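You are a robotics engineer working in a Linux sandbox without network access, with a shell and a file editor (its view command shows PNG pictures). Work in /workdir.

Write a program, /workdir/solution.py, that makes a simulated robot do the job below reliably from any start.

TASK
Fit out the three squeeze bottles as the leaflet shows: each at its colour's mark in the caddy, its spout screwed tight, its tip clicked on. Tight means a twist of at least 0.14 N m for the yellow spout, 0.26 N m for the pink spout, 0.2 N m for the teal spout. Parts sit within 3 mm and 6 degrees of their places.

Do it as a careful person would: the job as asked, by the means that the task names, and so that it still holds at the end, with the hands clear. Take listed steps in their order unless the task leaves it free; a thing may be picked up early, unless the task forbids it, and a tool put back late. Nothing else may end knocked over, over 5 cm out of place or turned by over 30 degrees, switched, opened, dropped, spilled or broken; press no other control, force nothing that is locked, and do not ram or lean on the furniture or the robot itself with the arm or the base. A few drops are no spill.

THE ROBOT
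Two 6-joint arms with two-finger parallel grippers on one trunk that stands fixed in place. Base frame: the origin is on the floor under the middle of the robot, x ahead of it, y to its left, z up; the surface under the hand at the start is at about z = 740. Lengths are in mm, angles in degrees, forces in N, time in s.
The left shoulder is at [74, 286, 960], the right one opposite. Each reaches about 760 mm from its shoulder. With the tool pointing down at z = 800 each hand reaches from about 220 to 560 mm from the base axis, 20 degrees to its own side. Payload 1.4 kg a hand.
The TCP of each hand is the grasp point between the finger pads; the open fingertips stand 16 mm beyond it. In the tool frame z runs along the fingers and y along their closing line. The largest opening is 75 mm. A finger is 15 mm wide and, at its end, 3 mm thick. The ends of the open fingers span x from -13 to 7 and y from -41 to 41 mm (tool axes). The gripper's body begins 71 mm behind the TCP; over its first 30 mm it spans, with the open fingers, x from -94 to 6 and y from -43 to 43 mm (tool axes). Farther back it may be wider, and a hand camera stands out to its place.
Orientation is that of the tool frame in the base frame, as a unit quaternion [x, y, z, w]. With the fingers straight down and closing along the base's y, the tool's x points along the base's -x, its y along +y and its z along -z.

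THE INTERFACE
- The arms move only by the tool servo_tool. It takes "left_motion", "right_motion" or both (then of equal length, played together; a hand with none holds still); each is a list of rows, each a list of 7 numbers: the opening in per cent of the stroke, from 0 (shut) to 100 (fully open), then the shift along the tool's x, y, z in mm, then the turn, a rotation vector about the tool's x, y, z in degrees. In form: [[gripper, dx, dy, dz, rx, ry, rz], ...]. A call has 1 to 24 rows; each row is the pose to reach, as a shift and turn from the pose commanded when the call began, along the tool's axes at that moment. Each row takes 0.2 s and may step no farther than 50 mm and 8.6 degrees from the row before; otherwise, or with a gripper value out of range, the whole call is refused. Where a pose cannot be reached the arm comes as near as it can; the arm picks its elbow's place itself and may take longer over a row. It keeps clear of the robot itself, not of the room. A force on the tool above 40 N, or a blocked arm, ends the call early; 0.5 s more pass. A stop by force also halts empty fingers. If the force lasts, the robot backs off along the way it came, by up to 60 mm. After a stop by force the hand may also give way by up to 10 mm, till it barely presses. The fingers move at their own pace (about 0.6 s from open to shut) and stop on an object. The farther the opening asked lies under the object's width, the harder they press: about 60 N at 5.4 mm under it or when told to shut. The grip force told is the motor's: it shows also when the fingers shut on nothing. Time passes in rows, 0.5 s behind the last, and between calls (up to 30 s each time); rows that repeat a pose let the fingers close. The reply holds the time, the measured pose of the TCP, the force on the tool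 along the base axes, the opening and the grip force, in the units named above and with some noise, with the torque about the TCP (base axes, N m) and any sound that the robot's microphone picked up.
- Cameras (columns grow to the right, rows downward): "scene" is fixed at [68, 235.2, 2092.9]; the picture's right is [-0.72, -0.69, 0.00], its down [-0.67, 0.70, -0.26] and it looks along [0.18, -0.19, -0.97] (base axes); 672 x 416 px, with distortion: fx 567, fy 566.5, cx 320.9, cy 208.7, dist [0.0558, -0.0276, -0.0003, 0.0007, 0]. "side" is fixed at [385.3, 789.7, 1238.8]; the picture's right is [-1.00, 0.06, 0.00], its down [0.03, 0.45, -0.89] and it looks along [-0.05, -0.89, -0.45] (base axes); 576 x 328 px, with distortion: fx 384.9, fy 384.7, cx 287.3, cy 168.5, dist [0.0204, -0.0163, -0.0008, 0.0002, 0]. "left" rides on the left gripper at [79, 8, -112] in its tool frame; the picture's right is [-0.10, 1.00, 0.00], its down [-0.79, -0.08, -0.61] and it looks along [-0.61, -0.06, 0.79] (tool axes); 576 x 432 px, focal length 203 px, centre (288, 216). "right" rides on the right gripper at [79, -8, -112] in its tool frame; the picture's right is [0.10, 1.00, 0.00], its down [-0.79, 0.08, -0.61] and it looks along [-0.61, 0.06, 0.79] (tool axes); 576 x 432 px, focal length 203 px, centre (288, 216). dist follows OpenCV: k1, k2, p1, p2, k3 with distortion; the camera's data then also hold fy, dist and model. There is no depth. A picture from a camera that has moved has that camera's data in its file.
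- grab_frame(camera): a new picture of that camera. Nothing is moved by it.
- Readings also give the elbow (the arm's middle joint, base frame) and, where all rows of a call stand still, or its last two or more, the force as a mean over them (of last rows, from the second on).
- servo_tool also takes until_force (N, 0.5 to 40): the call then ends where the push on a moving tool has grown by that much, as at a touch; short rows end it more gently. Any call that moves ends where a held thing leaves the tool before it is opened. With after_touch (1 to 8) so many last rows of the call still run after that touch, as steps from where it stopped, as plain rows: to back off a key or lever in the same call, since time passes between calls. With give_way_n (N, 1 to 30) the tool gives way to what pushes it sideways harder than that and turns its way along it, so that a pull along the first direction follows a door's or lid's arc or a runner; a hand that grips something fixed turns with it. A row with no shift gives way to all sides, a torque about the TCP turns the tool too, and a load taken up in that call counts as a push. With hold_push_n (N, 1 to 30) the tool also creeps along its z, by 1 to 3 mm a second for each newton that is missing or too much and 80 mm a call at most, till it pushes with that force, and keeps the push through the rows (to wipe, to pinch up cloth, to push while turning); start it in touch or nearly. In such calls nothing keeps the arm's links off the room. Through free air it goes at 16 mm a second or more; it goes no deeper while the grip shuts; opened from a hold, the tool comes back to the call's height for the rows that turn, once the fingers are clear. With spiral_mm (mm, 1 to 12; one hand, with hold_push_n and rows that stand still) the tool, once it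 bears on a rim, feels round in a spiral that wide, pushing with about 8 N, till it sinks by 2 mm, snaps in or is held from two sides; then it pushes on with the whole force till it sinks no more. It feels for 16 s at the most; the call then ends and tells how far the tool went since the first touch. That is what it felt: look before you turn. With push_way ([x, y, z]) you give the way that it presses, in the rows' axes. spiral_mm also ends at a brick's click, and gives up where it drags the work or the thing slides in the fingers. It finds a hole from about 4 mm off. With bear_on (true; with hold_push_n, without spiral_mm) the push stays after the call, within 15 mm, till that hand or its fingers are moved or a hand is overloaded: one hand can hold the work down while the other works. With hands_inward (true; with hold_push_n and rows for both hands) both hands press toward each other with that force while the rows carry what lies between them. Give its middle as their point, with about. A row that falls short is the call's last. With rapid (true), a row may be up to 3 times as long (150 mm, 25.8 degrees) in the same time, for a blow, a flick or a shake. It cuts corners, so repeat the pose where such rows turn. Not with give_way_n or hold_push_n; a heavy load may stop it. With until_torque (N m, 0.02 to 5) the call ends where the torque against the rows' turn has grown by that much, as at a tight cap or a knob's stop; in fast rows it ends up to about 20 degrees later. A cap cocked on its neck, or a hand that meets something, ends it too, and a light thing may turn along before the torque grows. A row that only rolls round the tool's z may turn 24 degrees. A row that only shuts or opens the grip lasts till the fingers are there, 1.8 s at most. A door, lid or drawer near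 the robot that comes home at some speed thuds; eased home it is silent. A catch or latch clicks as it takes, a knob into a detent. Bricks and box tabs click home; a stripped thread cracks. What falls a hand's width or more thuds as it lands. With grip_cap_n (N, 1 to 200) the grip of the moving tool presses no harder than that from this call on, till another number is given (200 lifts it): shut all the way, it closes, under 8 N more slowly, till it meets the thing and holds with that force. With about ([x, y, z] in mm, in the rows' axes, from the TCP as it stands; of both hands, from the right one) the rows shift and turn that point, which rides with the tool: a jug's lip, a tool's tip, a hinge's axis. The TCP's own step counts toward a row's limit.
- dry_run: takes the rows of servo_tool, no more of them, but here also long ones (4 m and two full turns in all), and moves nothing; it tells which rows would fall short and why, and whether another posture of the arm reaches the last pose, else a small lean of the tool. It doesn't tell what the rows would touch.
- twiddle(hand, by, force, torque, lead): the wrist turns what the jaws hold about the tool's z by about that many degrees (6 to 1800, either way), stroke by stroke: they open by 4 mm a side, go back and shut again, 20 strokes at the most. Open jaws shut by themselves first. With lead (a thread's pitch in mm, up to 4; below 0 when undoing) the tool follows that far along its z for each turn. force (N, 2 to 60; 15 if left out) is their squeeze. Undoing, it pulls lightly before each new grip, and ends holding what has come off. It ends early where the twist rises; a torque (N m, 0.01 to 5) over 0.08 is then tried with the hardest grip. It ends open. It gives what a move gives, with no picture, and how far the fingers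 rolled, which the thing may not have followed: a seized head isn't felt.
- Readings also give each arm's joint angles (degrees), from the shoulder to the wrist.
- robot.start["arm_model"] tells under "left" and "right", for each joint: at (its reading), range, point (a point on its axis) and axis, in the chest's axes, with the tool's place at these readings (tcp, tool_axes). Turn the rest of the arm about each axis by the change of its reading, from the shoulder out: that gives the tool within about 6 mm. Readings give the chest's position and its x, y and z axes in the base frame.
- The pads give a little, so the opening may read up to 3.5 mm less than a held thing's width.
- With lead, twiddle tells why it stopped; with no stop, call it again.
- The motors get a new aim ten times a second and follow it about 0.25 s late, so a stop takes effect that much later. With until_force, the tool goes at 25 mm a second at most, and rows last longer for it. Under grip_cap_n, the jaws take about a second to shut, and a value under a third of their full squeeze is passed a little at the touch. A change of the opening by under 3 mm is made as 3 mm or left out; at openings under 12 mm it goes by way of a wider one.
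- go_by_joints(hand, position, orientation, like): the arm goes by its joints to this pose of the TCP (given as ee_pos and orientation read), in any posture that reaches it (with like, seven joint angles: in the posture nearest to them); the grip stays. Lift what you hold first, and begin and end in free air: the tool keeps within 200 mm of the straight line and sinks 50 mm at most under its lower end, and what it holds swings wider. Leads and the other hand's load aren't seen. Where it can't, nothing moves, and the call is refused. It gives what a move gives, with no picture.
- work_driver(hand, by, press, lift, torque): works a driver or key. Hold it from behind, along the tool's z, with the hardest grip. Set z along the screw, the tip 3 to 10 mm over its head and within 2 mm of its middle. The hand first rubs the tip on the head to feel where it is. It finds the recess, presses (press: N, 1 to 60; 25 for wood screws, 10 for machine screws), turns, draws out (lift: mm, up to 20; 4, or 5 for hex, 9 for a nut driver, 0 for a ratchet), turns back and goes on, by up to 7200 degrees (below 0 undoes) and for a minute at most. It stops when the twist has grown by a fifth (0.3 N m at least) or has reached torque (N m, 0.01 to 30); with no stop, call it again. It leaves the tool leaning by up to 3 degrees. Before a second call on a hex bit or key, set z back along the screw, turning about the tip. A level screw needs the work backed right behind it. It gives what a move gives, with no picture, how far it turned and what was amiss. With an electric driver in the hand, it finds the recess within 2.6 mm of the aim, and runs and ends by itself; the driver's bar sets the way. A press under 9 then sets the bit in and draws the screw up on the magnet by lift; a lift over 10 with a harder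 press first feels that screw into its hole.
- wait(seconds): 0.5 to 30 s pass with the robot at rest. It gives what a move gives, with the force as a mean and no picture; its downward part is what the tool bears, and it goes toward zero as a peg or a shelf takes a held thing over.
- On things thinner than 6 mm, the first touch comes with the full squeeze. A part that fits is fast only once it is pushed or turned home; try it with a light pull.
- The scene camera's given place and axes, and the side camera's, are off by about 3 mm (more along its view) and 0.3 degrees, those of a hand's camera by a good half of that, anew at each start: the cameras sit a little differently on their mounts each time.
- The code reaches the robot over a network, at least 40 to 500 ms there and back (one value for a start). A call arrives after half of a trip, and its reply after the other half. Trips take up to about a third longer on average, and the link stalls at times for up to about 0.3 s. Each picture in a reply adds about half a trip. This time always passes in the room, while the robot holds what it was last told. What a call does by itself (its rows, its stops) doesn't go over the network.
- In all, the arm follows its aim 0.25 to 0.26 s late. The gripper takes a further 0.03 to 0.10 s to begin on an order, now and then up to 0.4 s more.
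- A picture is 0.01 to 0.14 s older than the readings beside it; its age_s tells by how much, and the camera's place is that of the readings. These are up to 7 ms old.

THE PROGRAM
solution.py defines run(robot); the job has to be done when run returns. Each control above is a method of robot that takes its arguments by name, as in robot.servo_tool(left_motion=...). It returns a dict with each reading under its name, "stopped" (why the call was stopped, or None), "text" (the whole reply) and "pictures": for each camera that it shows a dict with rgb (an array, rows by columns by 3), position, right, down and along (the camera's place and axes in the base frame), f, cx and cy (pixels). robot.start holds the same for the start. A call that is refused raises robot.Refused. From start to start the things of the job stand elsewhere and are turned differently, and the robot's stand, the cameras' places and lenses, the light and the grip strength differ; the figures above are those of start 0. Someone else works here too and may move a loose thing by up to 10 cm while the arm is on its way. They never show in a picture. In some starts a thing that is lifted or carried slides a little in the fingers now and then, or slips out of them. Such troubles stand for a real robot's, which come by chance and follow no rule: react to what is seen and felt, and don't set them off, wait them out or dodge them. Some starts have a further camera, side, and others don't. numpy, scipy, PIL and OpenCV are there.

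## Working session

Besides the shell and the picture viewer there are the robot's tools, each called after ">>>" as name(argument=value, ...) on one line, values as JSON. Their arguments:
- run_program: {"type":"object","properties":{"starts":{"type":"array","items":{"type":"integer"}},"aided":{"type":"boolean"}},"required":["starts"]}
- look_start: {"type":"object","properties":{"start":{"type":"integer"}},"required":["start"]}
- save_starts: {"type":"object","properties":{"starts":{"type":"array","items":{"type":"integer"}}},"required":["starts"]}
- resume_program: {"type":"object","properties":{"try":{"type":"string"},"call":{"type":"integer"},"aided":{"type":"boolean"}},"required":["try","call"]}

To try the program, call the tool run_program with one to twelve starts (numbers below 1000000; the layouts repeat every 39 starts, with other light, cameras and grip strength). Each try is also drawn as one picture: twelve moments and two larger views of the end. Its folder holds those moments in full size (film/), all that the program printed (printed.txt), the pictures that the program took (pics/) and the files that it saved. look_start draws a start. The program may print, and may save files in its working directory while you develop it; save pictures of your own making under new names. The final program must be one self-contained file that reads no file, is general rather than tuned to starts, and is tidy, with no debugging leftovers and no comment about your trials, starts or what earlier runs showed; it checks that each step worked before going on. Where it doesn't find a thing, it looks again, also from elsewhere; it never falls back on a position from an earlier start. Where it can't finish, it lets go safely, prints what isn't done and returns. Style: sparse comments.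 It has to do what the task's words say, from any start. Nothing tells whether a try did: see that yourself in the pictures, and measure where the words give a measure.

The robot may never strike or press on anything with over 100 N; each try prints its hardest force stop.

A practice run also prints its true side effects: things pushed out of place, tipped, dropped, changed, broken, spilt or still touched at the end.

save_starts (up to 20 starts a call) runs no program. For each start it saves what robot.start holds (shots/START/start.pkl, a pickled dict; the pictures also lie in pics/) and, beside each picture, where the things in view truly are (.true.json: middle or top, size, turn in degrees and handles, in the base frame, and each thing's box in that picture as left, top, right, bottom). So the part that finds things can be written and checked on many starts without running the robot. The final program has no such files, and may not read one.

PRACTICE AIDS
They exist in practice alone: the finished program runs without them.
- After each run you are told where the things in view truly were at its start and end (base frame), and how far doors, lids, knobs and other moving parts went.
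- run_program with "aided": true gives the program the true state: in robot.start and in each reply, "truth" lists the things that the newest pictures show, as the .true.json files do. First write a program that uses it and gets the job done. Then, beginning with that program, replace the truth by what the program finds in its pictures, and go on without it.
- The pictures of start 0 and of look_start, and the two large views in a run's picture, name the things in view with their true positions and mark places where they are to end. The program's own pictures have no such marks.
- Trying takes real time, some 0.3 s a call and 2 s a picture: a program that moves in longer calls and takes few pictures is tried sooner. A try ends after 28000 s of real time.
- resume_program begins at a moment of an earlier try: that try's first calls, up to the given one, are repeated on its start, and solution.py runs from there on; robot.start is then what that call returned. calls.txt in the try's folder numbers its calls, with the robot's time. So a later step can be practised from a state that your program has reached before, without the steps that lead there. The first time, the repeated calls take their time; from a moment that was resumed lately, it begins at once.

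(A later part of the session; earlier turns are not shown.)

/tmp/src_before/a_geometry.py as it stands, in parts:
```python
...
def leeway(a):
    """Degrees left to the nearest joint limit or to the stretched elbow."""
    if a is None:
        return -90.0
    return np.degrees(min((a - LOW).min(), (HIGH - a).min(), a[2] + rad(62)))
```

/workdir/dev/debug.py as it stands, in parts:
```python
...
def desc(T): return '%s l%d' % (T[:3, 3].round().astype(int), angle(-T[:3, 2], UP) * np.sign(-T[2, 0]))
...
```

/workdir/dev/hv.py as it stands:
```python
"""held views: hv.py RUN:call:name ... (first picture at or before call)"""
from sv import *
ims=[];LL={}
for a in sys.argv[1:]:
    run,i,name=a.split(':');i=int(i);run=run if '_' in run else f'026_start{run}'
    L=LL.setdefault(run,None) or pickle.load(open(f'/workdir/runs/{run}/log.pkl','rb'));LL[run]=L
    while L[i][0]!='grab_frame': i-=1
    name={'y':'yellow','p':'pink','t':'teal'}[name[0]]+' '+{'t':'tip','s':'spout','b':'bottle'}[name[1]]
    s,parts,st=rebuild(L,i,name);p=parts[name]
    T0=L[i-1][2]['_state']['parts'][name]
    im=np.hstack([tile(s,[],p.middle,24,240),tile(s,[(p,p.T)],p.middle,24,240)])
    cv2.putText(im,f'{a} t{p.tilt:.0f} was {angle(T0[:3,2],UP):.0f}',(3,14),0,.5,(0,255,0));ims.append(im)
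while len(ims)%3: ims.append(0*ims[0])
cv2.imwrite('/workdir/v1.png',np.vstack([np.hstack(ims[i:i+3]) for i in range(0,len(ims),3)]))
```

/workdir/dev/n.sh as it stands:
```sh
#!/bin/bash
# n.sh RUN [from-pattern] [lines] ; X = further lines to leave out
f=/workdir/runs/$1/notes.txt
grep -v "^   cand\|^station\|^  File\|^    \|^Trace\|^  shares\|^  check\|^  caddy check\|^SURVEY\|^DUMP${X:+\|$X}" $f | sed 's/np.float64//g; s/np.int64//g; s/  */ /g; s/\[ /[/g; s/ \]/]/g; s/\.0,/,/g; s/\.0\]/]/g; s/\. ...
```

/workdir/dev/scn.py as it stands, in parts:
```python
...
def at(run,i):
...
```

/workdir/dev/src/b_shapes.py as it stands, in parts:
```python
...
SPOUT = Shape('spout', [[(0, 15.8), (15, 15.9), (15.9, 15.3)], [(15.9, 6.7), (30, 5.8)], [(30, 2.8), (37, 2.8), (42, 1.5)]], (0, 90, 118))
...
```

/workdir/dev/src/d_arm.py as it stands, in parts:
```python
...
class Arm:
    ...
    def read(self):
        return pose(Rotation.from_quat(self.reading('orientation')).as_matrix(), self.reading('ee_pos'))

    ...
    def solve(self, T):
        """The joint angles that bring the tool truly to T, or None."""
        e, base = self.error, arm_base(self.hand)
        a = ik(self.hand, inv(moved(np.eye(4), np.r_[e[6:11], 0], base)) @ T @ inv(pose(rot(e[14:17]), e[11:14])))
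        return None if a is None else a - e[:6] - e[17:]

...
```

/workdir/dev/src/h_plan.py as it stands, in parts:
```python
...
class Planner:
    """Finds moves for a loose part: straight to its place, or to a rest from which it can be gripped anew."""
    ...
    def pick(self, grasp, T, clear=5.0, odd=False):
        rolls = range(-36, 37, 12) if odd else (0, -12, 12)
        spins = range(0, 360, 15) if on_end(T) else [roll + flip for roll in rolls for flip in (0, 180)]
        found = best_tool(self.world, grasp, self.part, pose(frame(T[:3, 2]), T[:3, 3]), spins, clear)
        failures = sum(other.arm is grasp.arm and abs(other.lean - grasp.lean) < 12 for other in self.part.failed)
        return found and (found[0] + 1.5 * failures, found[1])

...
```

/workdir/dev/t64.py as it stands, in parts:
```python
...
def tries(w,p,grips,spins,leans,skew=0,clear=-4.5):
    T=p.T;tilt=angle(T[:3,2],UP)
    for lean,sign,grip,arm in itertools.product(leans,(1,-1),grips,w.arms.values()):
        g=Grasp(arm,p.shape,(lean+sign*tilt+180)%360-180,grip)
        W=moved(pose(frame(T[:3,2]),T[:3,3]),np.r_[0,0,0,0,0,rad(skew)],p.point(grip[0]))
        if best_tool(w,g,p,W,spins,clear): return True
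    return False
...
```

```bash
cd /workdir/dev && cat src/c_pictures.py src/f_parts.py
```

```text
# ---------------------------------------------------------------- pictures

RED, BLUE, GREY, WOOD, TINT = np.array([[1, 0, 0], [0, 0, 1], [-1, 0, 1], [1.5, 0, -1], [-1, 2, -1]], np.float32)
COLOUR = {'yellow': np.array([0.8, 0.59, 0.08]), 'pink': np.array([0.88, 0.2, 0.42]), 'teal': np.array([0.12, 0.66, 0.72])}


class Shot:
    """A hand camera's picture with the place that it was taken from."""

    def __init__(self, picture):
        self.rgb = cv2.GaussianBlur(picture['rgb'].astype(np.float32), (0, 0), 0.6)
        U, _, V = np.linalg.svd(np.array([picture['right'], picture['down'], picture['along']]).T)
        self.T = pose(U @ V, picture['position'])
        self.f, self.centre = picture['f'], np.array([picture['cx'], picture['cy']]) - 0.5
        self.size = np.array(self.rgb.shape[1::-1])
        self.covered = np.zeros(self.rgb.shape[:2], np.uint8)
        self.solids, self.boxes, self.masks, self.found = [], [], {}, {}
        self.lit = (self.rgb.sum(2) > 55).astype(np.uint8)
        self.faintest = np.clip(4 * np.median(np.abs((self.rgb[::4, 2::4] - self.rgb[::4, :-2:4]) @ TINT)), 3.5, 9)

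    @property
    def eye(self):
        return self.T[:3, 3]

    def project(self, P):
        c = local(self.T, P)
        return self.centre + self.f * c[..., :2] / np.maximum(c[..., 2:], 1.0)

    def ray(self, uv):
        return unit(self.T[:3, :3] @ np.r_[(uv - self.centre) / self.f, 1])

    def slope(self, P, normal):
        """Pixels that each point's image moves along its normal for a millimetre along each base axis."""
        c = local(self.T, P)
        return np.c_[normal, -(normal * c[:, :2]).sum(1) / c[:, 2]] * self.f / c[:, 2:] @ self.T[:3, :3].T

    def sample(self, uv, image=None):
        uv = np.atleast_2d(uv).astype(np.float32)
        flat = uv if uv.ndim == 3 else uv[:, None]
        values = cv2.remap(self.rgb if image is None else image, flat[..., 0], flat[..., 1], cv2.INTER_LINEAR,
                           borderMode=cv2.BORDER_REPLICATE)
        return values if uv.ndim == 3 else values[:, 0]

    def in_clear(self, uv):
        inside = ((uv > 1) & (uv < self.size - 2)).all(-1)
        at = np.clip(np.round(uv).astype(int), 0, self.size - 1)
        return inside & (self.covered[at[..., 1], at[..., 0]] == 0)

    def cover(self, pieces, rim):
        """Marks what the given convex pieces of the robot hide."""
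        mask = np.zeros_like(self.covered)
        for P in pieces:
            P = P[local(self.T, P)[:, 2] > 8]
            if len(P) > 2:
                cv2.fillConvexPoly(mask, cv2.convexHull(np.clip(self.project(P), -3000, 3000).round().astype(np.int32)), 1)
        self.covered |= cv2.dilate(mask, cv2.getStructuringElement(cv2.MORPH_ELLIPSE, (2 * rim + 1,) * 2))

    def sees(self, P, but=(), rim=1.5):
        """Tells for each point whether it is in the picture, with neither robot nor known thing before it."""
        seen = self.in_clear(self.project(P)) & (local(self.T, P)[:, 2] > 20)
        for name, T, low, high in self.boxes:
            seen &= name in but or ~pierced(local(T, self.eye), local(T, P), low, high)
        for thing, T in self.solids:
            if thing in but or not seen.any():
                continue
            start, end = local(T, self.eye), local(T, P[seen])
            way = (end - start) / norm(end - start, axis=1, keepdims=True)
            middle, span = UP * thing.shape.length / 2, thing.shape.span
            along = way @ (middle - start)
            near = norm(start + way * along[:, None] - middle, axis=1) < span + rim
            if near.any():
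                steps = np.minimum(along[near, None] + np.linspace(-span, span, 15), norm(end - start, axis=1)[near, None])
                gaps = thing.shape.distance((start + way[near, None] * steps[..., None]).reshape(-1, 3))
                near[near] = gaps.reshape(-1, 15).min(1) < rim
                seen[seen] = ~near
        return seen

    def normals(self, P, along, outward):
        uv = self.project(P)
        t, out = self.project(P + 0.1 * along) - uv, self.project(P + 0.1 * outward) - uv
        n = np.c_[t[:, 1], -t[:, 0]] / (norm(t, axis=1, keepdims=True) + 1e-9)
        return n * np.sign((n * out).sum(1))[:, None]

    def edges(self, P, normal, weights, reach, least=12.0, shift=0.0):
        """Offsets along the normals to where the weighted colour falls off, and which of them were found."""
        if not len(P):
            return np.zeros(0), np.zeros(0, bool)
        steps = np.arange(-reach - 1.5, reach + 1.51, 0.5)
        uv = (self.project(P) + shift)[:, None] + steps[:, None] * normal[:, None]
        aside = normal[:, None, ::-1] * [0.9, -0.9]
        values = (sum(self.sample(uv + k * aside) for k in (-1, 0, 1)) * np.reshape(weights, (-1, 1, 3))).sum(2) / 3
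        drop, steps = values[:, :-4] - values[:, 4:], steps[2:-2]
        score = drop * self.in_clear(uv[:, 2:-2]) * np.exp(-0.5 * (steps / reach) ** 2)
        k, i = score[:, 1:-1].argmax(1) + 1, np.arange(len(P))
        before, peak, after = drop[i, k - 1], drop[i, k], drop[i, k + 1]
        offset = steps[k] + 0.25 * (before - after) / np.minimum(before - 2 * peak + after, -1e-6)
        return offset, (peak > least) & (score[i, k] > 0) & (peak >= before) & (peak >= after)

    def against(self, colour, uv):
        """Weights that bring out a colour and are blind to what lies at these pixels, in light or shade."""
        behind = self.sample(uv) + 10 if len(uv) else np.zeros((0, 3))
        behind /= norm(behind, axis=1, keepdims=True)
        weights = COLOUR[colour] - behind * (behind @ COLOUR[colour])[:, None]
        return weights * np.minimum(0.7 / (weights ** 2).sum(1, keepdims=True).clip(0.01), 2.45 / norm(weights, axis=1, keepdims=True).clip(0.1))

    def colour_mask(self, colour):
        if not self.masks:
            total = self.rgb.sum(2) + 30
            tint, warmth = self.rgb @ TINT / total, self.rgb @ -GREY / total
            usable = self.lit > self.covered
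            tint -= np.median(tint[usable][::7])
            found = {'yellow': (tint > 0.065) & (warmth > 0.25), 'pink': tint < -0.28, 'teal': (tint > 0.075) & (warmth < -0.05)}
            self.masks = {name: (mask & usable).astype(np.uint8) for name, mask in found.items()}
        return self.masks[colour]


def trust(residual, scale):
    return 1 / (1 + (residual / scale) ** 2) ** 2


def polyline(corners, step):
    """Points along a level, anticlockwise outline, with their ways along it and out of it."""
    P, along = [], []
    for a, b in zip(corners, np.roll(corners, -1, 0)):
        n = max(int(norm(b - a) / step), 1)
        P.append(a + np.outer((np.arange(n) + 0.5) / n, b - a))
        along.append(np.tile(unit(b - a), (n, 1)))
    along = np.vstack(along)
    return np.vstack(P), along, cross(along, UP)


def outline(shot, shape, T):
    """Points of a part's outline in a picture, their outward normals there, and which lie on its coloured surface."""
    hulls = []
    for ring in shape.rings:
        P = apply(T, ring)
        uv = shot.project(P).astype(np.float32)
        order = cv2.convexHull(uv, returnPoints=False)[:, 0]
        hulls.append((P[order], uv[order]))
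    points, normals = [], []
    for k, (P, uv) in enumerate(hulls):
        side = np.roll(uv, -1, 0) - uv
        length = norm(side, axis=1) + 1e-6
        ends = np.cumsum(length)
        at = np.linspace(0, ends[-1], int(np.clip(ends[-1] / 1.5, 16, 140)), endpoint=False)
        i = np.searchsorted(ends, at, side='right')
        share = ((at - ends[i] + length[i]) / length[i])[:, None]
        Q, q = P[i] + share * (np.roll(P, -1, 0) - P)[i], uv[i] + share * side[i]
        free = np.ones(len(Q), bool)
        for _, other in hulls[:k] + hulls[k + 1:]:
            way = np.roll(other, -1, 0) - other
            out = np.c_[way[:, 1], -way[:, 0]] / (norm(way, axis=1, keepdims=True) + 1e-6)
            free &= (q @ out.T - (other * out).sum(1)).max(1) > 1
        points.append(Q[free])
        normals.append((np.c_[side[i, 1], -side[i, 0]] / length[i, None])[free])
    P, n = np.vstack(points), np.vstack(normals)
    if shape is not BOTTLE:
        return P, n, np.ones(len(P), bool)
    h = local(T, P)[:, 2]
    coloured = (h > LABEL[0]) & (h < LABEL[1])
    for height, sign in zip(LABEL, (-1, 1)):
        radial = circle(60) @ T[:3, :3].T
        rim = apply(T, UP * height) + radial * BOTTLE.radius
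        front = ((shot.eye - rim) * radial).sum(1) > 0.2 * norm(shot.eye - rim, axis=1)
        P = np.vstack([P, rim[front]])
        n = np.vstack([n, shot.normals(rim[front], cross(radial[front], T[:3, 2]), sign * T[:3, 2])])
        coloured = np.r_[coloured, np.ones(front.sum(), bool)]
    return P, n, coloured


def paint(shot, shape, T, corner, size):
    """The coloured surface of a part, as it would show in a window of the picture."""
    mask = np.zeros(size[::-1], np.uint8)
    for P in shape.coloured:
        uv = shot.project(apply(T, P)) - corner
        out = uv - uv.mean(0)
        uv = ((uv - 0.45 * out / (norm(out, axis=1, keepdims=True) + 1e-6)) * 8).round().astype(np.int32)
        cv2.fillConvexPoly(mask, cv2.convexHull(uv), 1, shift=3)
    h = local(T, shot.eye)[2]
    if shape is BOTTLE and not LABEL[0] < h < LABEL[1]:
        cv2.fillConvexPoly(mask, cv2.convexHull(uv[:16] if h < LABEL[0] else uv[16:]), 0, shift=3)
    return mask


def in_view(shot, part, P, n):
    """Which points of a part's outline are seen, and not against something of its own colour."""
    seen = shot.sees(P, but=(part,))
    for other, T in shot.solids:
        if other is not part and other.colour == part.colour and local(shot.T, T[:3, 3])[2] > 60 and len(P):
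            seen &= shot.sample(shot.project(P) + 2 * n, paint(shot, other.shape, T, 0, shot.size)) == 0
    return seen


def showing(shot, part, T):
    """The share of a part's outline that is in view, how many pixels just inside should show its colour, and how many do."""
    if local(shot.T, T[:3, 3])[2] < 60:
        return 0.0, 0, 0
    P, n, coloured = outline(shot, part.shape, T)
    seen = in_view(shot, part, P, n)
    inside = (shot.project(P) - 2 * n)[seen & coloured]
    if len(inside):
        inside = inside[shot.sample(inside, cv2.erode(paint(shot, part.shape, T, 0, shot.size), np.ones((3, 3)))) > 0]
    return seen.mean(), len(inside), shot.sample(inside, shot.colour_mask(part.colour)).sum() if len(inside) else 0


def overlap(shot, part, T):
    """How well a part at T covers the patch of its colour there, from 0 to 1."""
    painted = paint(shot, part.shape, T, 0, shot.size)
    free = cv2.dilate(painted, np.ones((25, 25))) & (shot.lit > shot.covered)
    for other, place in shot.solids:
        if other is not part and other.colour == part.colour and local(shot.T, place[:3, 3])[2] > 60:
            free &= painted | 1 - cv2.dilate(paint(shot, other.shape, place, 0, shot.size), np.ones((3, 3)))
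    mask = shot.colour_mask(part.colour)
    return (painted & mask & free).sum() / (((painted | mask) & free).sum() + 1)


def nearby(shot, part, radii):
    """Of the poses that far from a part's, the one that best covers its colour."""
    poses = [shifted(part.T, mm * way) for mm in radii for way in circle(2 * mm // 3 + 4)]
    return max(poses, key=lambda T: overlap(shot, part, T))


def moved(T, twist, about):
    R = rot(twist[3:])
    return pose(R @ T[:3, :3], about + twist[:3] + R @ (T[:3, 3] - about))


def fit_part(part, T, shots, prior, reaches=(4, 2.5, 1.5, 1.5), doubt=0.7):
    """Moves a part's outline onto the edges in the pictures; gives its pose and the share of the outline found.

    Each picture may slip by as much as its camera's place is in doubt (mm)."""
    shape, count = part.shape, 6 + 2 * len(shots)
    slips, share = np.zeros(count - 6), 0.0
    stiffness = np.repeat([(norm(shot.eye - T[:3, 3]) / shot.f / d) ** 2
                           for shot, d in zip(shots, np.broadcast_to(doubt, len(shots)))], 2)
    for reach in reaches:
        middle = apply(T, UP * shape.length / 2)
        rows, offsets, weights, tried = [], [], [], 0.0
        for i, shot in enumerate(shots):
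            P, n, coloured = outline(shot, shape, T)
            seen = in_view(shot, part, P, n)
            P, n, coloured = P[seen], n[seen], coloured[seen]
            slip = slips[2 * i:2 * i + 2]
            contrast = shot.against(part.colour, shot.project(P) + slip + (reach + 1) * n)
            offset, ok = shot.edges(P, n, np.where(coloured[:, None], contrast, BLUE), reach, shot.faintest, slip)
            g, weight = shot.slope(P[ok], n[ok]), np.where(coloured, 2.0, 0.7)
            J = np.zeros((len(g), count))
            J[:, :6], J[:, 6 + 2 * i:8 + 2 * i] = np.c_[g, cross(P[ok] - middle, g)], n[ok]
            rows.append(J)
            offsets.append(offset[ok])
            weights.append(weight[ok])
            tried += weight.sum()
        J, offset, weight = np.vstack(rows), np.concatenate(offsets), np.concatenate(weights)
        base = prior(T)
        K = np.zeros((len(base), count))
        for j, nudge in enumerate(np.diag([0.01] * 3 + [0.001] * 3)):
            K[:, j] = (prior(moved(T, nudge, middle)) - base) / nudge[j]
        held_back = K.T @ K + np.diag(np.r_[[0.01] * 3, [10.0] * 3, stiffness])
        pull, step = K.T @ base + np.r_[np.zeros(6), stiffness * slips], np.zeros(count)
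        for scale in (reach, reach / 2, reach / 2):
            w = weight * trust(J @ step - offset, scale)
            step = np.linalg.solve(J.T @ (J * w[:, None]) + held_back, J.T @ (w * offset) - pull)
        share = weight @ np.exp(-0.5 * ((J @ step - offset) / 0.7) ** 2) / max(tried, 24)
        step[3:6] -= T[:3, 2] * (step[3:6] @ T[:3, 2])
        T, slips = moved(T, step[:6], middle), slips + step[6:]
    return T, share


def calibrate_mount(shot, opening):
    """The camera's place on the hand, from the fingers' outline in a picture whose pose is given in tool axes."""
    z = np.arange(13.0, -46, -1.0)
    edge = np.c_[np.full(len(z), FINGER_FRONT), np.interp(-z, -FINGER[:, 0], FINGER[:, 2]), z]
    P = np.vstack(both_fingers(edge, opening))
    along = np.vstack([np.gradient(side, axis=0) for side in both_fingers(edge, opening)])
    outward = np.sign(P * [0, 1, 0])
    ends = np.vstack(both_fingers(grid([FINGER_FRONT], [0.6, 1.0, 1.4, 1.8], [FINGER[0, 0] - 0.5]), opening))
    rail = grid([FINGER_FRONT], np.sign(shot.eye[1]) * np.arange(5, 26, 2), [-64])
    P = np.vstack([P, ends, rail])
    along = np.vstack([along, np.tile([0, 1.0, 0], (len(ends) + len(rail), 1))])
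    outward = np.vstack([outward, np.tile(UP, (len(ends) + len(rail), 1))])
    given = shot.eye.copy()
    for reach in (10, 7, 4, 3, 2, 2):
        n = shot.normals(P, along, outward)
        offset, ok = shot.edges(P, n, -RED, reach, 8.0)
        J, shift = -shot.slope(P[ok], n[ok]), np.zeros(3)
        for scale in (reach, reach / 2):
            w = trust(J @ shift - offset[ok], scale)
            shift = np.linalg.solve(J.T @ (J * w[:, None]) + np.eye(3) / 3, J.T @ (w * offset[ok]) + (given - shot.eye) / 3)
        shot.T = shifted(shot.T, shift)
    return shot.T


# ---------------------------------------------------------------- finding the parts

AXES = [direction(tilt, heading) for tilt in (0, 25, 45, 60, 75, 90, 105, 118, 135, 155, 180)
        for heading in np.linspace(0, 360, max(int(20 * np.sin(rad(tilt))), 1), endpoint=False)]
FACE_AREA = {BOTTLE: (250, 2200), SPOUT: (380, 1500), TIP: (70, 450)}


class Blob:
    """A patch of one colour in a picture."""

    def __init__(self, shot, pixels):
        self.shot, self.pixels, self.uv = shot, pixels, pixels.mean(0)
        self.ray = shot.ray(self.uv)
        self.whole = shot.in_clear(pixels[:, None] + 2 * circle(4)[:, :2]).mean() > 0.985

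    def area(self, point):
        """Square millimetres that it covers across the line of sight, if it lies at that point."""
        return len(self.pixels) * local(self.shot.T, point)[2] ** 3 / norm(point - self.shot.eye) / self.shot.f ** 2

    def miss(self, point):
        return norm(cross(point - self.shot.eye, self.ray))


def blobs_of(world, shot, colour):
    mask = shot.colour_mask(colour).copy()
    for part in world.parts.values():
        if part.colour == colour and part.T is not None and local(shot.T, part.middle)[2] > 40:
            mask &= 1 - cv2.dilate(paint(shot, part.shape, part.T, 0, shot.size), np.ones((5, 5)))
    C = world.places['caddy']
    mark = apply(C, grid(HOLES[colour] + np.array([-19, 19]), [-CADDY_HALF[1]], [-11, 11]))
    if local(C, shot.eye)[1] < -CADDY_HALF[1] and (local(shot.T, mark)[:, 2] > 20).all():
        window = cv2.fillConvexPoly(np.zeros_like(mask), cv2.convexHull(shot.project(mark).round().astype(np.int32)), 1)
        mask &= 1 - cv2.dilate(window, np.ones((3, 3)))
    count, labels, stats, _ = cv2.connectedComponentsWithStats(cv2.morphologyEx(mask, cv2.MORPH_CLOSE, np.ones((3, 3))))
    found = []
    for i in range(1, count):
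        x, y, w, h, area = stats[i]
        if 10 <= area < 20000:
            found.append(Blob(shot, np.argwhere(labels[y:y + h, x:x + w] == i)[:, ::-1] + [x, y]))
    return [blob for blob in found if blob.ray[2] < -0.25]


def crossing(eyes, rays):
    across = [np.eye(3) - np.outer(ray, ray) for ray in rays]
    return np.linalg.solve(sum(across) + 1e-9 * np.eye(3), sum(A @ eye for A, eye in zip(across, eyes)))


def sightings(world, blobs):
    """Points where the rays of blobs from several pictures meet, each with those blobs."""
    groups = {}
    for a, b in itertools.combinations(blobs, 2):
        if a.shot is b.shot or angle(a.ray, b.ray) < 8:
            continue
        point = crossing([a.shot.eye, b.shot.eye], [a.ray, b.ray])
        slack = 3 + 0.28 * np.sqrt(a.area(point).clip(0))
        if not (TABLE - 5 < point[2] < 930 and 170 < point[0] < 800 and abs(point[1]) < 620) or a.miss(point) > slack / 2:
            continue
        group = tuple(c for c in blobs if c.miss(point) < slack and c.area(point) > 25)
        if len({c.shot for c in group}) > 1:
            groups[group] = crossing([c.shot.eye for c in group], [c.ray for c in group])
    found, used = [], set()
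    for group in sorted(groups, key=lambda g: (-len(g), sum(c.miss(groups[g]) for c in g))):
        on_leaflet = box_distance(groups[group][None], world.places['leaflet'] @ SHEET, SHEET_HALF + [5, 5, 9])[0] < 5
        if len(set(group) - used) > 1 and not on_leaflet:
            found.append((groups[group], group))
        used |= set(group)
    return found


def likeness(shape, T, views):
    """How well a part at T matches its blobs, each shifted onto it, and the shift in space that would need."""
    overlaps, aims = [], []
    middle = apply(T, shape.coloured[0].mean(0))
    for blob, corner, window in views:
        shift = np.zeros(2)
        for final in (False, True):
            mask = paint(blob.shot, shape, T, corner - shift, np.array(window.shape[::-1]))
            m = cv2.moments(mask, True)
            if not final and m['m00']:
                shift = blob.uv - corner - np.array([m['m10'], m['m01']]) / m['m00']
        overlaps.append((mask & window).sum() / (mask | window).sum())
        aims.append(blob.shot.ray(blob.shot.project(middle) + shift))
    return np.mean(overlaps), crossing([view[0].shot.eye for view in views], aims) - middle


def recognise(world, part, point, blobs):
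    """The part's best pose at a sighting, with a score from 0 to 1."""
    shape = part.shape
    ranked = sorted(blobs, key=lambda b: (not b.whole, -len(b.pixels) * b.area(point)))
    if not FACE_AREA[shape][0] < ranked[0].area(point) < FACE_AREA[shape][1]:
        return 0.0, None
    chosen = [ranked[0]]
    while len(chosen) < 5:
        others = [b for b in ranked if all(b.shot is not c.shot for c in chosen) and b.area(point) > FACE_AREA[shape][0] / 2]
        novelty = [min(angle(b.ray, c.ray) for c in chosen) * len(b.pixels) ** 0.5 * (1 if b.whole else 0.15) for b in others]
        if not others or len(chosen) > 1 and max(novelty) < 60:
            break
        chosen.append(others[np.argmax(novelty)])
    if len(chosen) < 2:
        return 0.0, None
    views = []
    for blob in chosen:
        half = int(np.abs(blob.pixels - blob.uv).max() * 1.5) + 6
        corner, window = blob.uv.round().astype(int) - half, np.zeros((2 * half, 2 * half), np.uint8)
        window[tuple((blob.pixels - corner).T[::-1])] = 1
        views.append((blob, corner, window))
    guesses = []
    for axis in AXES:
        T = pose(frame(axis), point - axis * shape.coloured[0][:, 2].mean())
        overlap, shift = likeness(shape, T, views)
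        guesses.append((overlap, shifted(T, shift)))
    guesses.sort(key=lambda g: -g[0])
    shots, tried, best = list(dict.fromkeys(b.shot for b in chosen + ranked))[:7], [], (0.0, None)
    for overlap, T in guesses:
        if len(tried) == 4 or overlap < max(0.4, guesses[0][0] - 0.15):
            break
        if any(angle(T[:3, 2], axis) < 50 for axis in tried):
            continue
        tried.append(T[:3, 2])
        T, _ = fit_part(part, T, shots, lambda T: np.zeros(1), (3, 2))
        afloat = abs(world.ground(apply(T, shape.cloud), but=('leaflet',)).min())
        T, share = fit_part(part, T, shots, world.resting(part, T, tilt=world.rest_tilt(part, T)), (2, 2, 1.5))
        score = (likeness(shape, T, views)[0] + share) / 2 - 0.02 * max(afloat - 3, 0)
        score -= 0.06 * (shape is not TIP and T[2, 2] < -0.9)
        note('   cand', part, likeness(shape, T, views)[0], share, afloat, angle(T[:3, 2], UP))
        best = max(best, (score, T), key=lambda b: b[0])
    return best


def find_parts(world, shots, least):
    """Looks in the pictures for the parts whose places are unknown."""
    for colour in HOLES:
        missing = [part for part in world.parts.values() if part.colour == colour and part.T is None]
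        if not missing:
            continue
        seen = sightings(world, [blob for shot in shots for blob in blobs_of(world, shot, colour)])[:8]
        options = [(*recognise(world, part, *sighting), part, sighting[0], len(sighting[1]))
                   for part in missing for sighting in seen]
        taken = []
        for score, T, part, point, count in sorted(options, key=lambda o: -o[0] - 0.02 * min(o[4], 5)):
            if score > least and part.T is None and all(norm(point - other) > 15 for other in taken):
                part.T, part.score = T, score
                taken.append(point)
```

```bash
cd /workdir/dev && cat > t66.py <<'EOF'
import glob,re,sys,numpy as np,collections
rows=[];puts=collections.Counter();tries=collections.defaultdict(list)
for f in sorted(glob.glob('/workdir/runs/02[789]_start*/notes.txt')+glob.glob('/workdir/runs/03[2-9]_start*/notes.txt')):
    cur=None;k=0;n=0
    for l in open(f):
        m=re.match(r'MOVE (\w+) (\w+) (last|via) (\w+) (-?\d+)',l)
        if m:
            if cur and n: tries[(cur[1],sl)].append((n,f.split('/')[-2],cur[0]))
            cur=m.groups();k=0;n=0;held=[]
        if not cur: continue
        m=re.match(r'  over ([\d.]+) .* tilt ([\d.]+) .*?true \[.*?\] y-?\d+ t(\d+)',l)
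        if m: rows.append((f.split('/')[-2],cur[0],cur[1],int(cur[4]),k,n,float(m[1]),float(m[2]),int(m[3])));k+=1
        m=re.match(r'put \w+ \w+ slant (-?\d+)',l)
        if m: n+=1;sl=abs(int(m[1]))
    if cur and n: tries[(cur[1],sl)].append((n,f.split('/')[-2],cur[0]))
for key,v in tries.items(): print(key,len(v),sorted(collections.Counter(x[0] for x in v).items()),[x for x in v if x[0]>2])
for shape in 'spout','tip':
  for col in 'yellow','pink','teal':
    for side in 0,1:
      e=np.array([r[7]-r[8] for r in rows if r[2]==shape and r[1]==col and r[5]==0 and (r[3]<-30)==side])
      if len(e): print(shape,col,'side' if side else 'top',len(e),'mean %.1f sd %.1f'%(e.mean(),e.std()),'>4: %.2f'%(abs(e)>4).mean())
EOF
python t66.py
```

```text
('bottle', 0) 145 [(1, 140), (2, 3), (3, 1), (8, 1)] [(8, '028_start11', 'teal'), (3, '032_start81', 'pink')]
('spout', 16) 144 [(1, 115), (2, 22), (3, 4), (4, 1), (8, 2)] [(4, '027_start12', 'teal'), (3, '028_start5', 'yellow'), (3, '028_start9', 'yellow'), (8, '029_start55', 'teal'), (3, '029_start59', 'teal'), (8, '029_start68', 'teal'), (3, '032_start112', 'teal')]
('tip', 0) 130 [(1, 123), (2, 6), (3, 1)] [(3, '027_start37', 'teal')]
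('spout', 0) 1 [(4, 1)] [(4, '032_start108', 'teal')]
spout yellow top 29 mean 0.0 sd 0.7 >4: 0.00
spout yellow side 74 mean 0.1 sd 0.8 >4: 0.00
spout pink top 34 mean 1.4 sd 6.0 >4: 0.03
spout pink side 66 mean 0.1 sd 1.0 >4: 0.02
spout teal top 39 mean 1.0 sd 9.1 >4: 0.15
spout teal side 76 mean 0.5 sd 2.2 >4: 0.03
tip yellow top 42 mean -0.5 sd 2.4 >4: 0.17
tip yellow side 95 mean -0.1 sd 1.6 >4: 0.03
tip pink top 3 mean -0.5 sd 0.7 >4: 0.00
tip pink side 128 mean -0.2 sd 1.5 >4: 0.02
tip teal top 4 mean 0.2 sd 1.6 >4: 0.00
tip teal side 146 mean -0.5 sd 2.4 >4: 0.08
```

```bash
cd /workdir/dev && cat src/i_station.py; grep -h "^station\|caddy moved" ../runs/032_start108/notes.txt | cut -c1-200
```

```text
# ---------------------------------------------------------------- planning the work at the caddy

TURNING_GRIP, TURNING_OPENING = (10, 0, 9), 46.0
HOLDS, HOLD_OPENING, HOLD_APPROACH = [(-62, (58, 0, 10)), (-70, (68, 0, 10))], 56.0, 45.0
CADDY_OPENING, CADDY_PAD, CADDY_LIFT = 38.0, np.array([-2.0, 0, 10]), 32.0
Stroke = collections.namedtuple('Stroke', 'cost grasp start span')
Pairing = collections.namedtuple('Pairing', 'cost grasp heading stroke')


def plumb(part):
    return pose(np.eye(3), part.T[:3, 3])


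def best_stroke(world, arm, spout, beside=None, slack=0.0):
    """The headings through which a hand can best turn a spout clockwise, or None."""
    best = None
    for lean in (0, 8, 16, 26, 36):
        if best and lean / 20 + 60 / 110 > best.cost:
            break
        grasp = Grasp(arm, SPOUT, lean, TURNING_GRIP)
        radial = bearing(spout.T[:3, 3] - arm_base(arm.hand))
        headings = radial + np.arange(110, -111, -10)
        tools = [grasp.tool(plumb(spout), heading) for heading in headings]
        rooms = [room_at(world, arm, (T, backed(T, HANDLING[SPOUT].approach)), (spout, world.under(spout)),
                         TURNING_OPENING - 2 * slack, 3.0 - slack, beside) + slack for T in tools]
        for first, last in itertools.combinations(range(len(tools)), 2):
            room, span = min(rooms[first:last + 1]), headings[first] - headings[last]
            if room > ROOM and 20 - 4 * slack <= span <= 110:
                cost = lean / 20 + 60 / span + 12 / min(room, 30) + abs(first + last - len(tools)) / 200
                if not best or cost < best.cost:
                    best = Stroke(cost, grasp, headings[first], span)
    return best


def best_pairing(world, colour, slack=0.0):
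    """How one hand can best hold a bottle while the other turns its spout, or None; slack comes off all margins."""
    bottle, options = world.parts[colour, BOTTLE], []
    for arm in world.arms.values():
        holds = []
        for (lean, grip), heading in itertools.product(HOLDS, range(0, 360, 5)):
            grasp = Grasp(arm, BOTTLE, lean, grip)
            T = grasp.tool(plumb(bottle), heading)
            room = room_at(world, arm, (T, backed(T, HOLD_APPROACH)), (bottle,), HOLD_OPENING - 2 * slack, 4.0 - slack) + slack
            if room > ROOM - 1:
                holds.append((8 / min(room, 16) + 5 / leeway(arm.solve(T)), grasp, heading, arm.solve(T)))
        tried = []
        for cost, grasp, heading, a in sorted(holds, key=lambda hold: hold[0]):
            if len(tried) < 4 and all(abs(heading - other) > 10 for other in tried):
                tried.append(heading)
                stroke = best_stroke(world, world.other(arm), world.parts[colour, SPOUT], arm.body(a, 2 * BOTTLE.radius), slack)
                if stroke:
                    options.append(Pairing(cost + stroke.cost, grasp, heading, stroke))
    return min(options, key=lambda pairing: pairing.cost, default=None)


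def imagined(world, C, shape):
    """The scene with the caddy at C, with all parts up to this kind in their places, and nothing loose."""
    scene = copy.copy(world)
    scene.places = dict(world.places, caddy=C)
    scene.parts = {key: Part(*key) for key in world.parts}
    for part in scene.parts.values():
        if list(HANDLING).index(part.shape) <= list(HANDLING).index(shape):
            part.T = home_of(scene, part)
    return scene


def steadiness(world, C):
    """How far the caddy's outer holes would lie inside the board's edges."""
    holes = local(world.places['board'], apply(C, np.outer(list(HOLES.values()), [1, 0, 0])))
    return (BOARD_HALF - np.abs(holes))[:, :2].min()


class Station:
    """A place for the caddy at which both hands can work on every bottle."""

    def __init__(self, world, C):
        self.C, self.reached, self.cost = C, C is world.places['caddy'], 0.0
        self.scenes = {shape: imagined(world, C, shape) for shape in HANDLING}
        self.swept = apply(C, Caddy.cloud)
        for colour in HOLES:
            pairing = best_pairing(self.scenes[SPOUT], colour)
            if not pairing:
                self.cost = np.inf
                break
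            self.cost += pairing.cost / len(HOLES)
            T = pairing.grasp.tool(plumb(self.scenes[SPOUT].parts[colour, BOTTLE]), pairing.heading)
            P = np.vstack([apply(backed(T, mm), hand_points(pairing.grasp.arm.hand, HOLD_OPENING)) for mm in (0, HOLD_APPROACH)])
            self.swept = np.vstack([self.swept, P[P[:, 2] < C[2, 3] + 20]])

    def reserved(self):
        standing = [apply(part.T, part.shape.cloud[::3]) for part in self.scenes[SPOUT].parts.values() if part.T is not None]
        return np.vstack([self.swept * [1, 1, 0] + UP * BOARD_TOP] + standing)

    def planner(self, part):
        """A planner for the time when it is this part's turn."""
        scene = self.scenes[part.shape]
        return Planner(scene, scene.parts[part.colour, part.shape])

    def covers(self, part):
        return box_distance(apply(part.T, part.shape.cloud), self.C, CADDY_HALF + UP * 20).min() < 6

    def in_the_way(self, part):
        """Tells whether a loose part lies where the holding hand will be, or could hardly be taken in its turn."""
        if part.shape is TIP and part.shape.distance(local(part.T, self.swept)).min() < 8:
            return True
        ways = set()
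        for move in self.planner(part).picks(part.T, 7.0):
            ways.add((move.grasp.arm, move.grasp.lean))
            if len(ways) == 3:
                return False
        return True


def caddy_grasps():
    """Tool poses in the caddy's axes: one finger in the middle hole, the other outside it or in the next one."""
    top = CADDY_HALF[2] - 6
    wall, web = (CADDY_HALF[1] + HOLE_RADIUS) / 2 - 1.5, HOLES['teal'] / 2
    for side, flip, lean in itertools.product((1, -1), (0, 180), (0, 12, 24, 36, 46)):
        for point, heading in (([0, side * wall, top], flip), ([side * web, 0, top], flip + 90)):
            yield lean, pose(attitude(heading, lean), point) @ pose(np.eye(3), -CADDY_PAD)


def best_carry(world, C, but=()):
    """The cost, arm, grasp and end pose of the best way to carry the caddy to C, either way round; or None."""
    options = []
    for arm, (lean, G) in itertools.product(world.arms.values(), caddy_grasps()):
        start = world.places['caddy']
        for end in (C, C @ pose(rz(np.pi), [0, 0, 0])):
            tools = start @ G, end @ G
            room = min(room_at(world, arm, (T, backed(T, 35), lifted(T, CADDY_LIFT + 8)), ('caddy', *but), CADDY_OPENING, 4.0)
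                       for T in tools)
            if room > ROOM + 2:
                turn = norm(rotvec(end[:3, :3] @ start[:3, :3].T))
                options.append((lean / 24 + 12 / room + turn / 2 + sum(10 / leeway(arm.solve(T)) for T in tools), arm, G, end))
    return min(options, key=lambda o: o[0], default=None)


def choose_station(world):
    """The caddy's place as it is if that will do, else one where its row runs toward the gap between the arms."""
    now, candidates, carries = world.places['caddy'], [], len(world.carried_to)
    if world.fitted() or angle(now[:3, 2], UP) < 2 and steadiness(world, now) > max(12 - 3 * carries, 4):
        station = Station(world, now)
        if world.fitted() or station.cost < 6 + carries:
            return station
    clouds = [apply(part.T, part.shape.cloud[::3]) for part in world.loose()]
    for side, x, y, slant in itertools.product((1, -1), range(290, 500, 10), range(-20, 131, 15), (15, 22, 30, 70)):
        C = pose(rz(rad(side * slant)), [x, side * y, BOARD_TOP + CADDY_HALF[2]])
        footing = steadiness(world, C)
        if footing > 14 and box_distance(apply(C, Caddy.cloud), world.places['leaflet'] @ SHEET, SHEET_HALF).min() > 20:
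            crowd = sum(np.interp(box_distance(P, C, CADDY_HALF).min(), [10, 25, 60], [1, 0.5, 0]) for P in clouds)
            handy = ((x - 370) / 70) ** 2 + ((y - 45) / 60) ** 2 + min(((slant - 22) / 15) ** 2, 2)
            handy += sum(norm(C - other) < 1 for other in world.carried_to)
            candidates.append((crowd + handy + 25 / min(footing, 30) + norm(C[:2, 3] - now[:2, 3]) / 200, C))
    tried, found = [], []
    for cost, C in sorted(candidates, key=lambda c: c[0]):
        if len(found) == 3 or len(tried) == 20:
            break
        if all(norm(C[:2, 3] - other[:2, 3]) + 2 * angle(C[:3, 0], other[:3, 0]) > 28 for other in tried):
            tried.append(C)
            station = Station(world, C)
            covered = [part for part in world.loose() if station.covers(part)]
            movable = all(any(Planner(world, part).picks(part.T, CLEARANCES[-1])) and part.moves < 4 for part in covered)
            carry = station.cost < np.inf and movable and best_carry(world, C, covered)
            note('station', C[:2, 3], bearing(C[:3, 0]), cost, station.cost, carry and carry[0])
            if carry:
                found.append((cost + 1.5 * station.cost + carry[0] / 2, station))
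    if not found:
        raise Trouble('no place for the caddy lets both hands work')
    return min(found, key=lambda f: f[0])[1]
station [440. -10.] -22.00 3.99 4.26 2.08
station [440. -25.] -30.00 4.19 4.68 1.96
station [440.   5.] -15.00 4.48 4.81 2.21
caddy moved {'board': (np.int64(66), np.int64(67)), 'caddy': (np.int64(131), np.int64(220))} [ 0.2 -2.3 -0. ] 0.05
```

```bash
cd /workdir/dev && cat scn.py | head -30; cat > t67.py <<'EOF'
from scn import *
w=at('032_start108',358)
p=w.parts['teal',SPOUT];P=Planner(w,p)
for m in P.finals:
    a=m.grasp.arm.solve(m.place);pk=P.pick(m.grasp,p.T)
    print(m.grasp.arm.hand,m.grasp.lean,m.grasp.point,'%.2f'%m.cost,desc(m.place),np.degrees(a).round(),'lee %.1f'%leeway(a),pk and round(pk[0],2))
EOF
python t67.py
```

```text
"""a planning world from a moment of a run"""
import fake
from fake import *
def at(run,i):
    L=pickle.load(open(f'/workdir/runs/{run}/log.pkl','rb'))
    w,rng=scene(int(run.split('start')[1])%39,1);w.rows=w.pics=0
    while isinstance(L[i][2],str) or '_state' not in L[i][2]: i-=1
    st=L[i][2]['_state'];w.errors[:]=st['errors'];w.places=dict(st['places']);w.marks_read=True;w.reply=dict(w.reply)
    for p in w.parts.values():
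        p.T=st['parts'].get(str(p));p.ends_known=True
    for p in w.parts.values():
        if p.T is not None and supported(w,p) and norm((p.T-seat_of(w,p))[:3,3])<8: w.fix(p,p.T)
    for h,a in w.arms.items(): a.a=a.solve(st['tools'][h])
    return w
right 16 [0.  0.  8.5] 1.60 [506 -37 871] l16 [ 31.  56. -45. -31.  -0.  -2.] lee 17.3 None
right 24 [0.  0.  8.5] 1.64 [505 -37 870] l24 [ 31.  45. -23. -49.  -1.  -2.] lee 38.7 None
right -8 [0.  0.  8.5] 1.71 [508 -37 871] l-7 [  24.   55.  -41.  -20.    9. -105.] lee 12.7 None
right 16 [ 0.   0.  11.5] 1.87 [505 -37 875] l16 [ 31.  56. -45. -30.  -0.  -2.] lee 16.9 0.62
right 24 [ 0.   0.  11.5] 1.89 [504 -38 874] l24 [ 31.  44. -23. -49.  -1.  -2.] lee 38.7 0.74
right -8 [ 0.   0.  11.5] 1.96 [508 -37 875] l-7 [  24.   55.  -42.  -19.    9. -105.] lee 12.8 0.66
left 24 [0.  0.  8.5] 2.22 [505 -34 870] l24 [-36.  60. -50. -35.  -0.   6.] lee 12.2 None
left 24 [ 0.   0.  11.5] 2.47 [504 -33 874] l24 [-36.  59. -50. -34.  -0.   6.] lee 12.3 None
right -64 [0.  0.  8.5] 2.76 [509 -43 866] l-63 [ 12.  58. -14. -56.  64. -98.] lee 19.8 None
right -64 [ 0.   0.  11.5] 2.99 [509 -46 869] l-63 [ 11.  58. -14. -55.  64. -97.] lee 20.6 None
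left -64 [0.  0.  8.5] 3.08 [510 -28 866] l-64 [-18.  68. -35. -45. -65. 105.] lee 12.7 None
right -72 [0.  0.  8.5] 3.24 [509 -44 865] l-71 [  11.   60.  -12.  -63.   72. -101.] lee 15.7 None
left -64 [ 0.   0.  11.5] 3.28 [510 -26 869] l-64 [-17.  68. -35. -44. -65. 105.] lee 13.3 None
right -72 [ 0.   0.  11.5] 3.48 [509 -47 867] l-71 [  11.   60.  -12.  -62.   72. -100.] lee 15.6 None
left -72 [0.  0.  8.5] 3.78 [510 -28 865] l-72 [-17.  69. -31. -54. -73. 109.] lee 8.8 None
left -72 [ 0.   0.  11.5] 3.91 [511 -25 867] l-72 [-17.  69. -32. -53. -73. 108.] lee 9.8 None
right -80 [ 0.   0.  11.5] 4.51 [509 -47 865] l-79 [  11.   62.   -8.  -78.   80. -109.] lee 7.9 None
right -80 [0.  0.  8.5] 4.52 [509 -44 864] l-79 [  11.   62.   -7.  -80.   80. -111.] lee 6.7 None
```

```bash
cd /workdir/dev && for r in 029_start55 029_start68; do X="^ *under\|^held\|^caddy foll\|^ *depth\|^ *off\|^loose" W=150 ./n.sh $r "MOVE tspout last" 24; echo; done
```

```text
MOVE tspout last left -64 [0 0 8.5] [264 -6 762] l53 > [387 16 866] l-63 cost 4.11 call 274 true [261, -2, 752] y150 t118
gripped tspout 0.58 30.00 54.3
lookouts 6.51 ((1.7651515151515151), 60) ((1.90640625), 120) [15, 30, 45, 60, 75, 90, 105, 120, 135] [344 -47 889] l34 [401 -46 931] l52
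 over 0.21 [1.4 0.5 3.5] 1.30 tilt 16.27 [-1.2 -4 121.2] true [376, 4, 904] y34 t15 true [380, 11, 809] y12 t0 call 296
 hooked -1.79 [-3.3 -3.8] true [375, 6, 888] y34 t14 true [380, 11, 809] y12 t0
 swept -1.56 [0.8 1.1] true [377, 9, 888] y35 t14 true [380, 11, 809] y12 t0
 dipped 3.44 [0.4 0]
 over 0.57 [2.5 1.7 4.1] 2.80 tilt 3.29 [3.2 1.3 105.6] true [383, 14, 883] y35 t2 true [380, 11, 809] y12 t0 call 306
put tspout slant -16 left 9.08 [3.2 1.3] true [383, 14, 883] y35 t2 true [380, 11, 809] y12 t0
pulled [-2.8 -2.6] true [380, 11, 809] y12 t0 true [381, 15, 888] y35 t2
 over 0.56 [1.6 -0.3 0.5] 1.26 tilt 3.83 [1.2 1.7 111.5] true [381, 15, 889] y35 t2 true [380, 11, 809] y12 t0 call 314
 over 0.42 [1.4 0.6 1.6] 2.27 tilt 19.80 [-3.1 -0.8 112.1] true [373, 4, 888] y36 t22 true [380, 11, 810] y12 t0 call 321
 hooked -0.84 [-3.3 -2.3] true [375, 4, 882] y36 t17 true [380, 11, 809] y12 t0
 swept -0.34 [0.5 2.2] true [378, 7, 883] y37 t17 true [381, 12, 810] y12 t1
 dipped 4.54 [1.4 -0.4]
 over 0.61 [1.1 -0.6 -1.3] 2.57 tilt 1.61 [2.5 -0.4 101.2] true [383, 10, 878] y37 t2 true [382, 10, 810] y17 t1 call 330
put tspout slant -16 left 4.71 [2.5 -0.4] true [383, 10, 878] y37 t2 true [382, 10, 810] y17 t1
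pulled [-3.9 -4.3] true [380, 10, 809] y17 t0 true [381, 11, 887] y37 t3
 over 0.51 [1.4 0.1 0.2] 2.12 tilt 0.72 [1.3 0.2 111.5] true [382, 11, 889] y37 t2 true [380, 10, 809] y17 t0 call 338
 over 0.50 [1.5 0.4 0.7] 1.67 tilt 16.50 [-1 -2.9 113.3] true [375, 3, 889] y37 t18 true [380, 10, 809] y17 t0 call 345
 hooked -1.62 [-2.4 -2.1] true [375, 3, 881] y36 t19 true [380, 10, 809] y17 t0
 swept 0.59 [3.4 3.6] true [379, 8, 881] y37 t19 true [382, 12, 810] y17 t2
 dipped 4.82 [0.7 -0]
 over 0.61 [0.9 -0.8 -1.1] 2.66 tilt 1.21 [2.6 -0.5 101.4] true [383, 10, 878] y37 t2 true [382, 10, 810] y19 t1 call 353
put tspout slant -16 left 4.91 [2.6 -0.5] true [383, 10, 878] y37 t2 true [382, 10, 810] y19 t1

MOVE tspout last left -64 [0 0 8.5] [268 -170 762] l53 > [475 60 866] l-64 cost 4.17 call 367 true [261, -168, 752] y103 t118
gripped tspout 0.44 29.90 56.9
lookouts 6.86 ((2.019203539823009), 60) ((2.1948484848484853), 120) [0, 15, 30, 45, 60, 75, 90, 105, 120, 345] [438 6 929] l52 [581 12 919] l62
 over 0.15 [1 -1 -1.4] 1.07 tilt 22.58 [-3 -7.1 116.5] true [459, 40, 905] y76 t16 true [469, 50, 809] y-5 t0 call 390
 hooked -0.11 [-1 -3.1] true [464, 46, 895] y76 t10 true [469, 50, 809] y-5 t0
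 swept 0.55 [2.3 2.7] true [467, 50, 895] y77 t10 true [469, 50, 809] y-5 t0
 dipped -0.26 [-0.1 1.1]
 over 0.23 [-0.1 4.6 4.6] 1.66 tilt 5.96 [-0 1.2 103.4] true [469, 56, 883] y76 t6 true [469, 50, 809] y-5 t0 call 398
put tspout slant -16 left 6.87 [-0 1.2] true [469, 56, 883] y76 t6 true [469, 50, 809] y-5 t0
pulled [-3.9 -3.9] true [469, 50, 809] y-5 t0 true [469, 56, 892] y76 t6
 over 0.40 [-1 0.3 3.4] 2.07 tilt 7.38 [0.8 1.3 116.1] true [469, 56, 893] y76 t6 true [469, 50, 809] y-5 t0 call 405
 over 0.43 [-1.5 -0.5 2.4] 1.69 tilt 15.19 [-2.1 -1.2 110.5] true [465, 44, 886] y77 t17 true [469, 50, 809] y-4 t0 call 411
 hooked -2.20 [-1.9 -2.1] true [465, 43, 882] y77 t15 true [469, 50, 809] y-4 t0
 swept 1.16 [2.9 4.7] true [468, 48, 882] y78 t15 true [470, 51, 810] y-5 t2
 dipped 5.31 [1.7 0.4]
 over 0.50 [-1.6 -0.7 -0.3] 2.34 tilt 1.39 [2.2 -0.5 101.6] true [472, 51, 878] y76 t1 true [470, 50, 810] y-3 t2 call 419
put tspout slant -16 left 5.09 [2.2 -0.5] true [472, 51, 878] y76 t1 true [470, 50, 810] y-3 t2
pulled [-2.4 -4.1] true [469, 50, 809] y-3 t0 true [472, 51, 888] y76 t1
 over 0.43 [-0.8 -0 -0] 1.78 tilt 1.00 [3.2 0.4 112.1] true [472, 51, 889] y76 t1 true [469, 50, 810] y-3 t0 call 426
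 over 0.47 [-1.3 -0.2 1.5] 1.54 tilt 16.48 [-0.2 -1.9 112.1] true [466, 43, 888] y77 t18 true [469, 50, 809] y-3 t0 call 433
 hooked -3.92 [-2.3 -2.4] true [466, 42, 880] y77 t17 true [469, 50, 809] y-3 t0
 swept -0.87 [2.1 3.9] true [468, 46, 881] y77 t16 true [470, 52, 810] y-2 t3
 dipped 5.50 [1.2 0.2]
 over 0.50 [-1.8 -0.7 -1] 2.28 tilt 1.08 [2.7 -0.7 101.8] true [473, 50, 878] y77 t1 true [470, 50, 810] y-1 t2 call 441
put tspout slant -16 left 5.27 [2.7 -0.7] true [473, 50, 878] y77 t1 true [470, 50, 810] y-1 t2
```

```bash
cd /workdir/dev && python - <<'EOF'
exec(open('t66.py').read().split("for key,v")[0])
for r in rows:
    if r[2]=='spout' and r[5]==0 and abs(r[7]-r[8])>3.5: print(r)
EOF
python hv.py 032_start108:367:ts 032_start108:371:ts 032_start108:373:ts 032_start108:376:ts 032_start108:427:ts 032_start108:431:ts
```

```text
('027_start11', 'pink', 'spout', 0, 1, 0, 0.41, 36.5, 1)
('027_start13', 'pink', 'spout', -64, 2, 0, 0.46, 6.06, 1)
('027_start15', 'teal', 'spout', -64, 1, 0, 0.28, 16.27, 2)
('027_start24', 'teal', 'spout', 24, 1, 0, 0.28, 48.0, 2)
('027_start25', 'pink', 'spout', -64, 1, 0, 0.54, 4.56, 1)
('027_start25', 'teal', 'spout', 0, 1, 0, 0.48, 18.81, 15)
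('028_start24', 'teal', 'spout', 0, 0, 0, 0.27, 18.74, 15)
('028_start4', 'teal', 'spout', 0, 1, 0, 0.33, 3.96, 0)
('029_start61', 'teal', 'spout', 0, 1, 0, 0.5, 8.04, 3)
('029_start62', 'teal', 'spout', -8, 0, 0, 0.14, 13.03, 21)
('029_start62', 'teal', 'spout', -8, 1, 0, 0.17, 8.01, 37)
('029_start68', 'teal', 'spout', -64, 0, 0, 0.15, 22.58, 16)
('032_start108', 'teal', 'spout', 16, 0, 0, 0.4, 7.1, 0)
('032_start108', 'teal', 'spout', 16, 3, 0, 0.43, 8.05, 4)
('032_start110', 'teal', 'spout', 16, 2, 0, 0.32, 2.39, 6)
```

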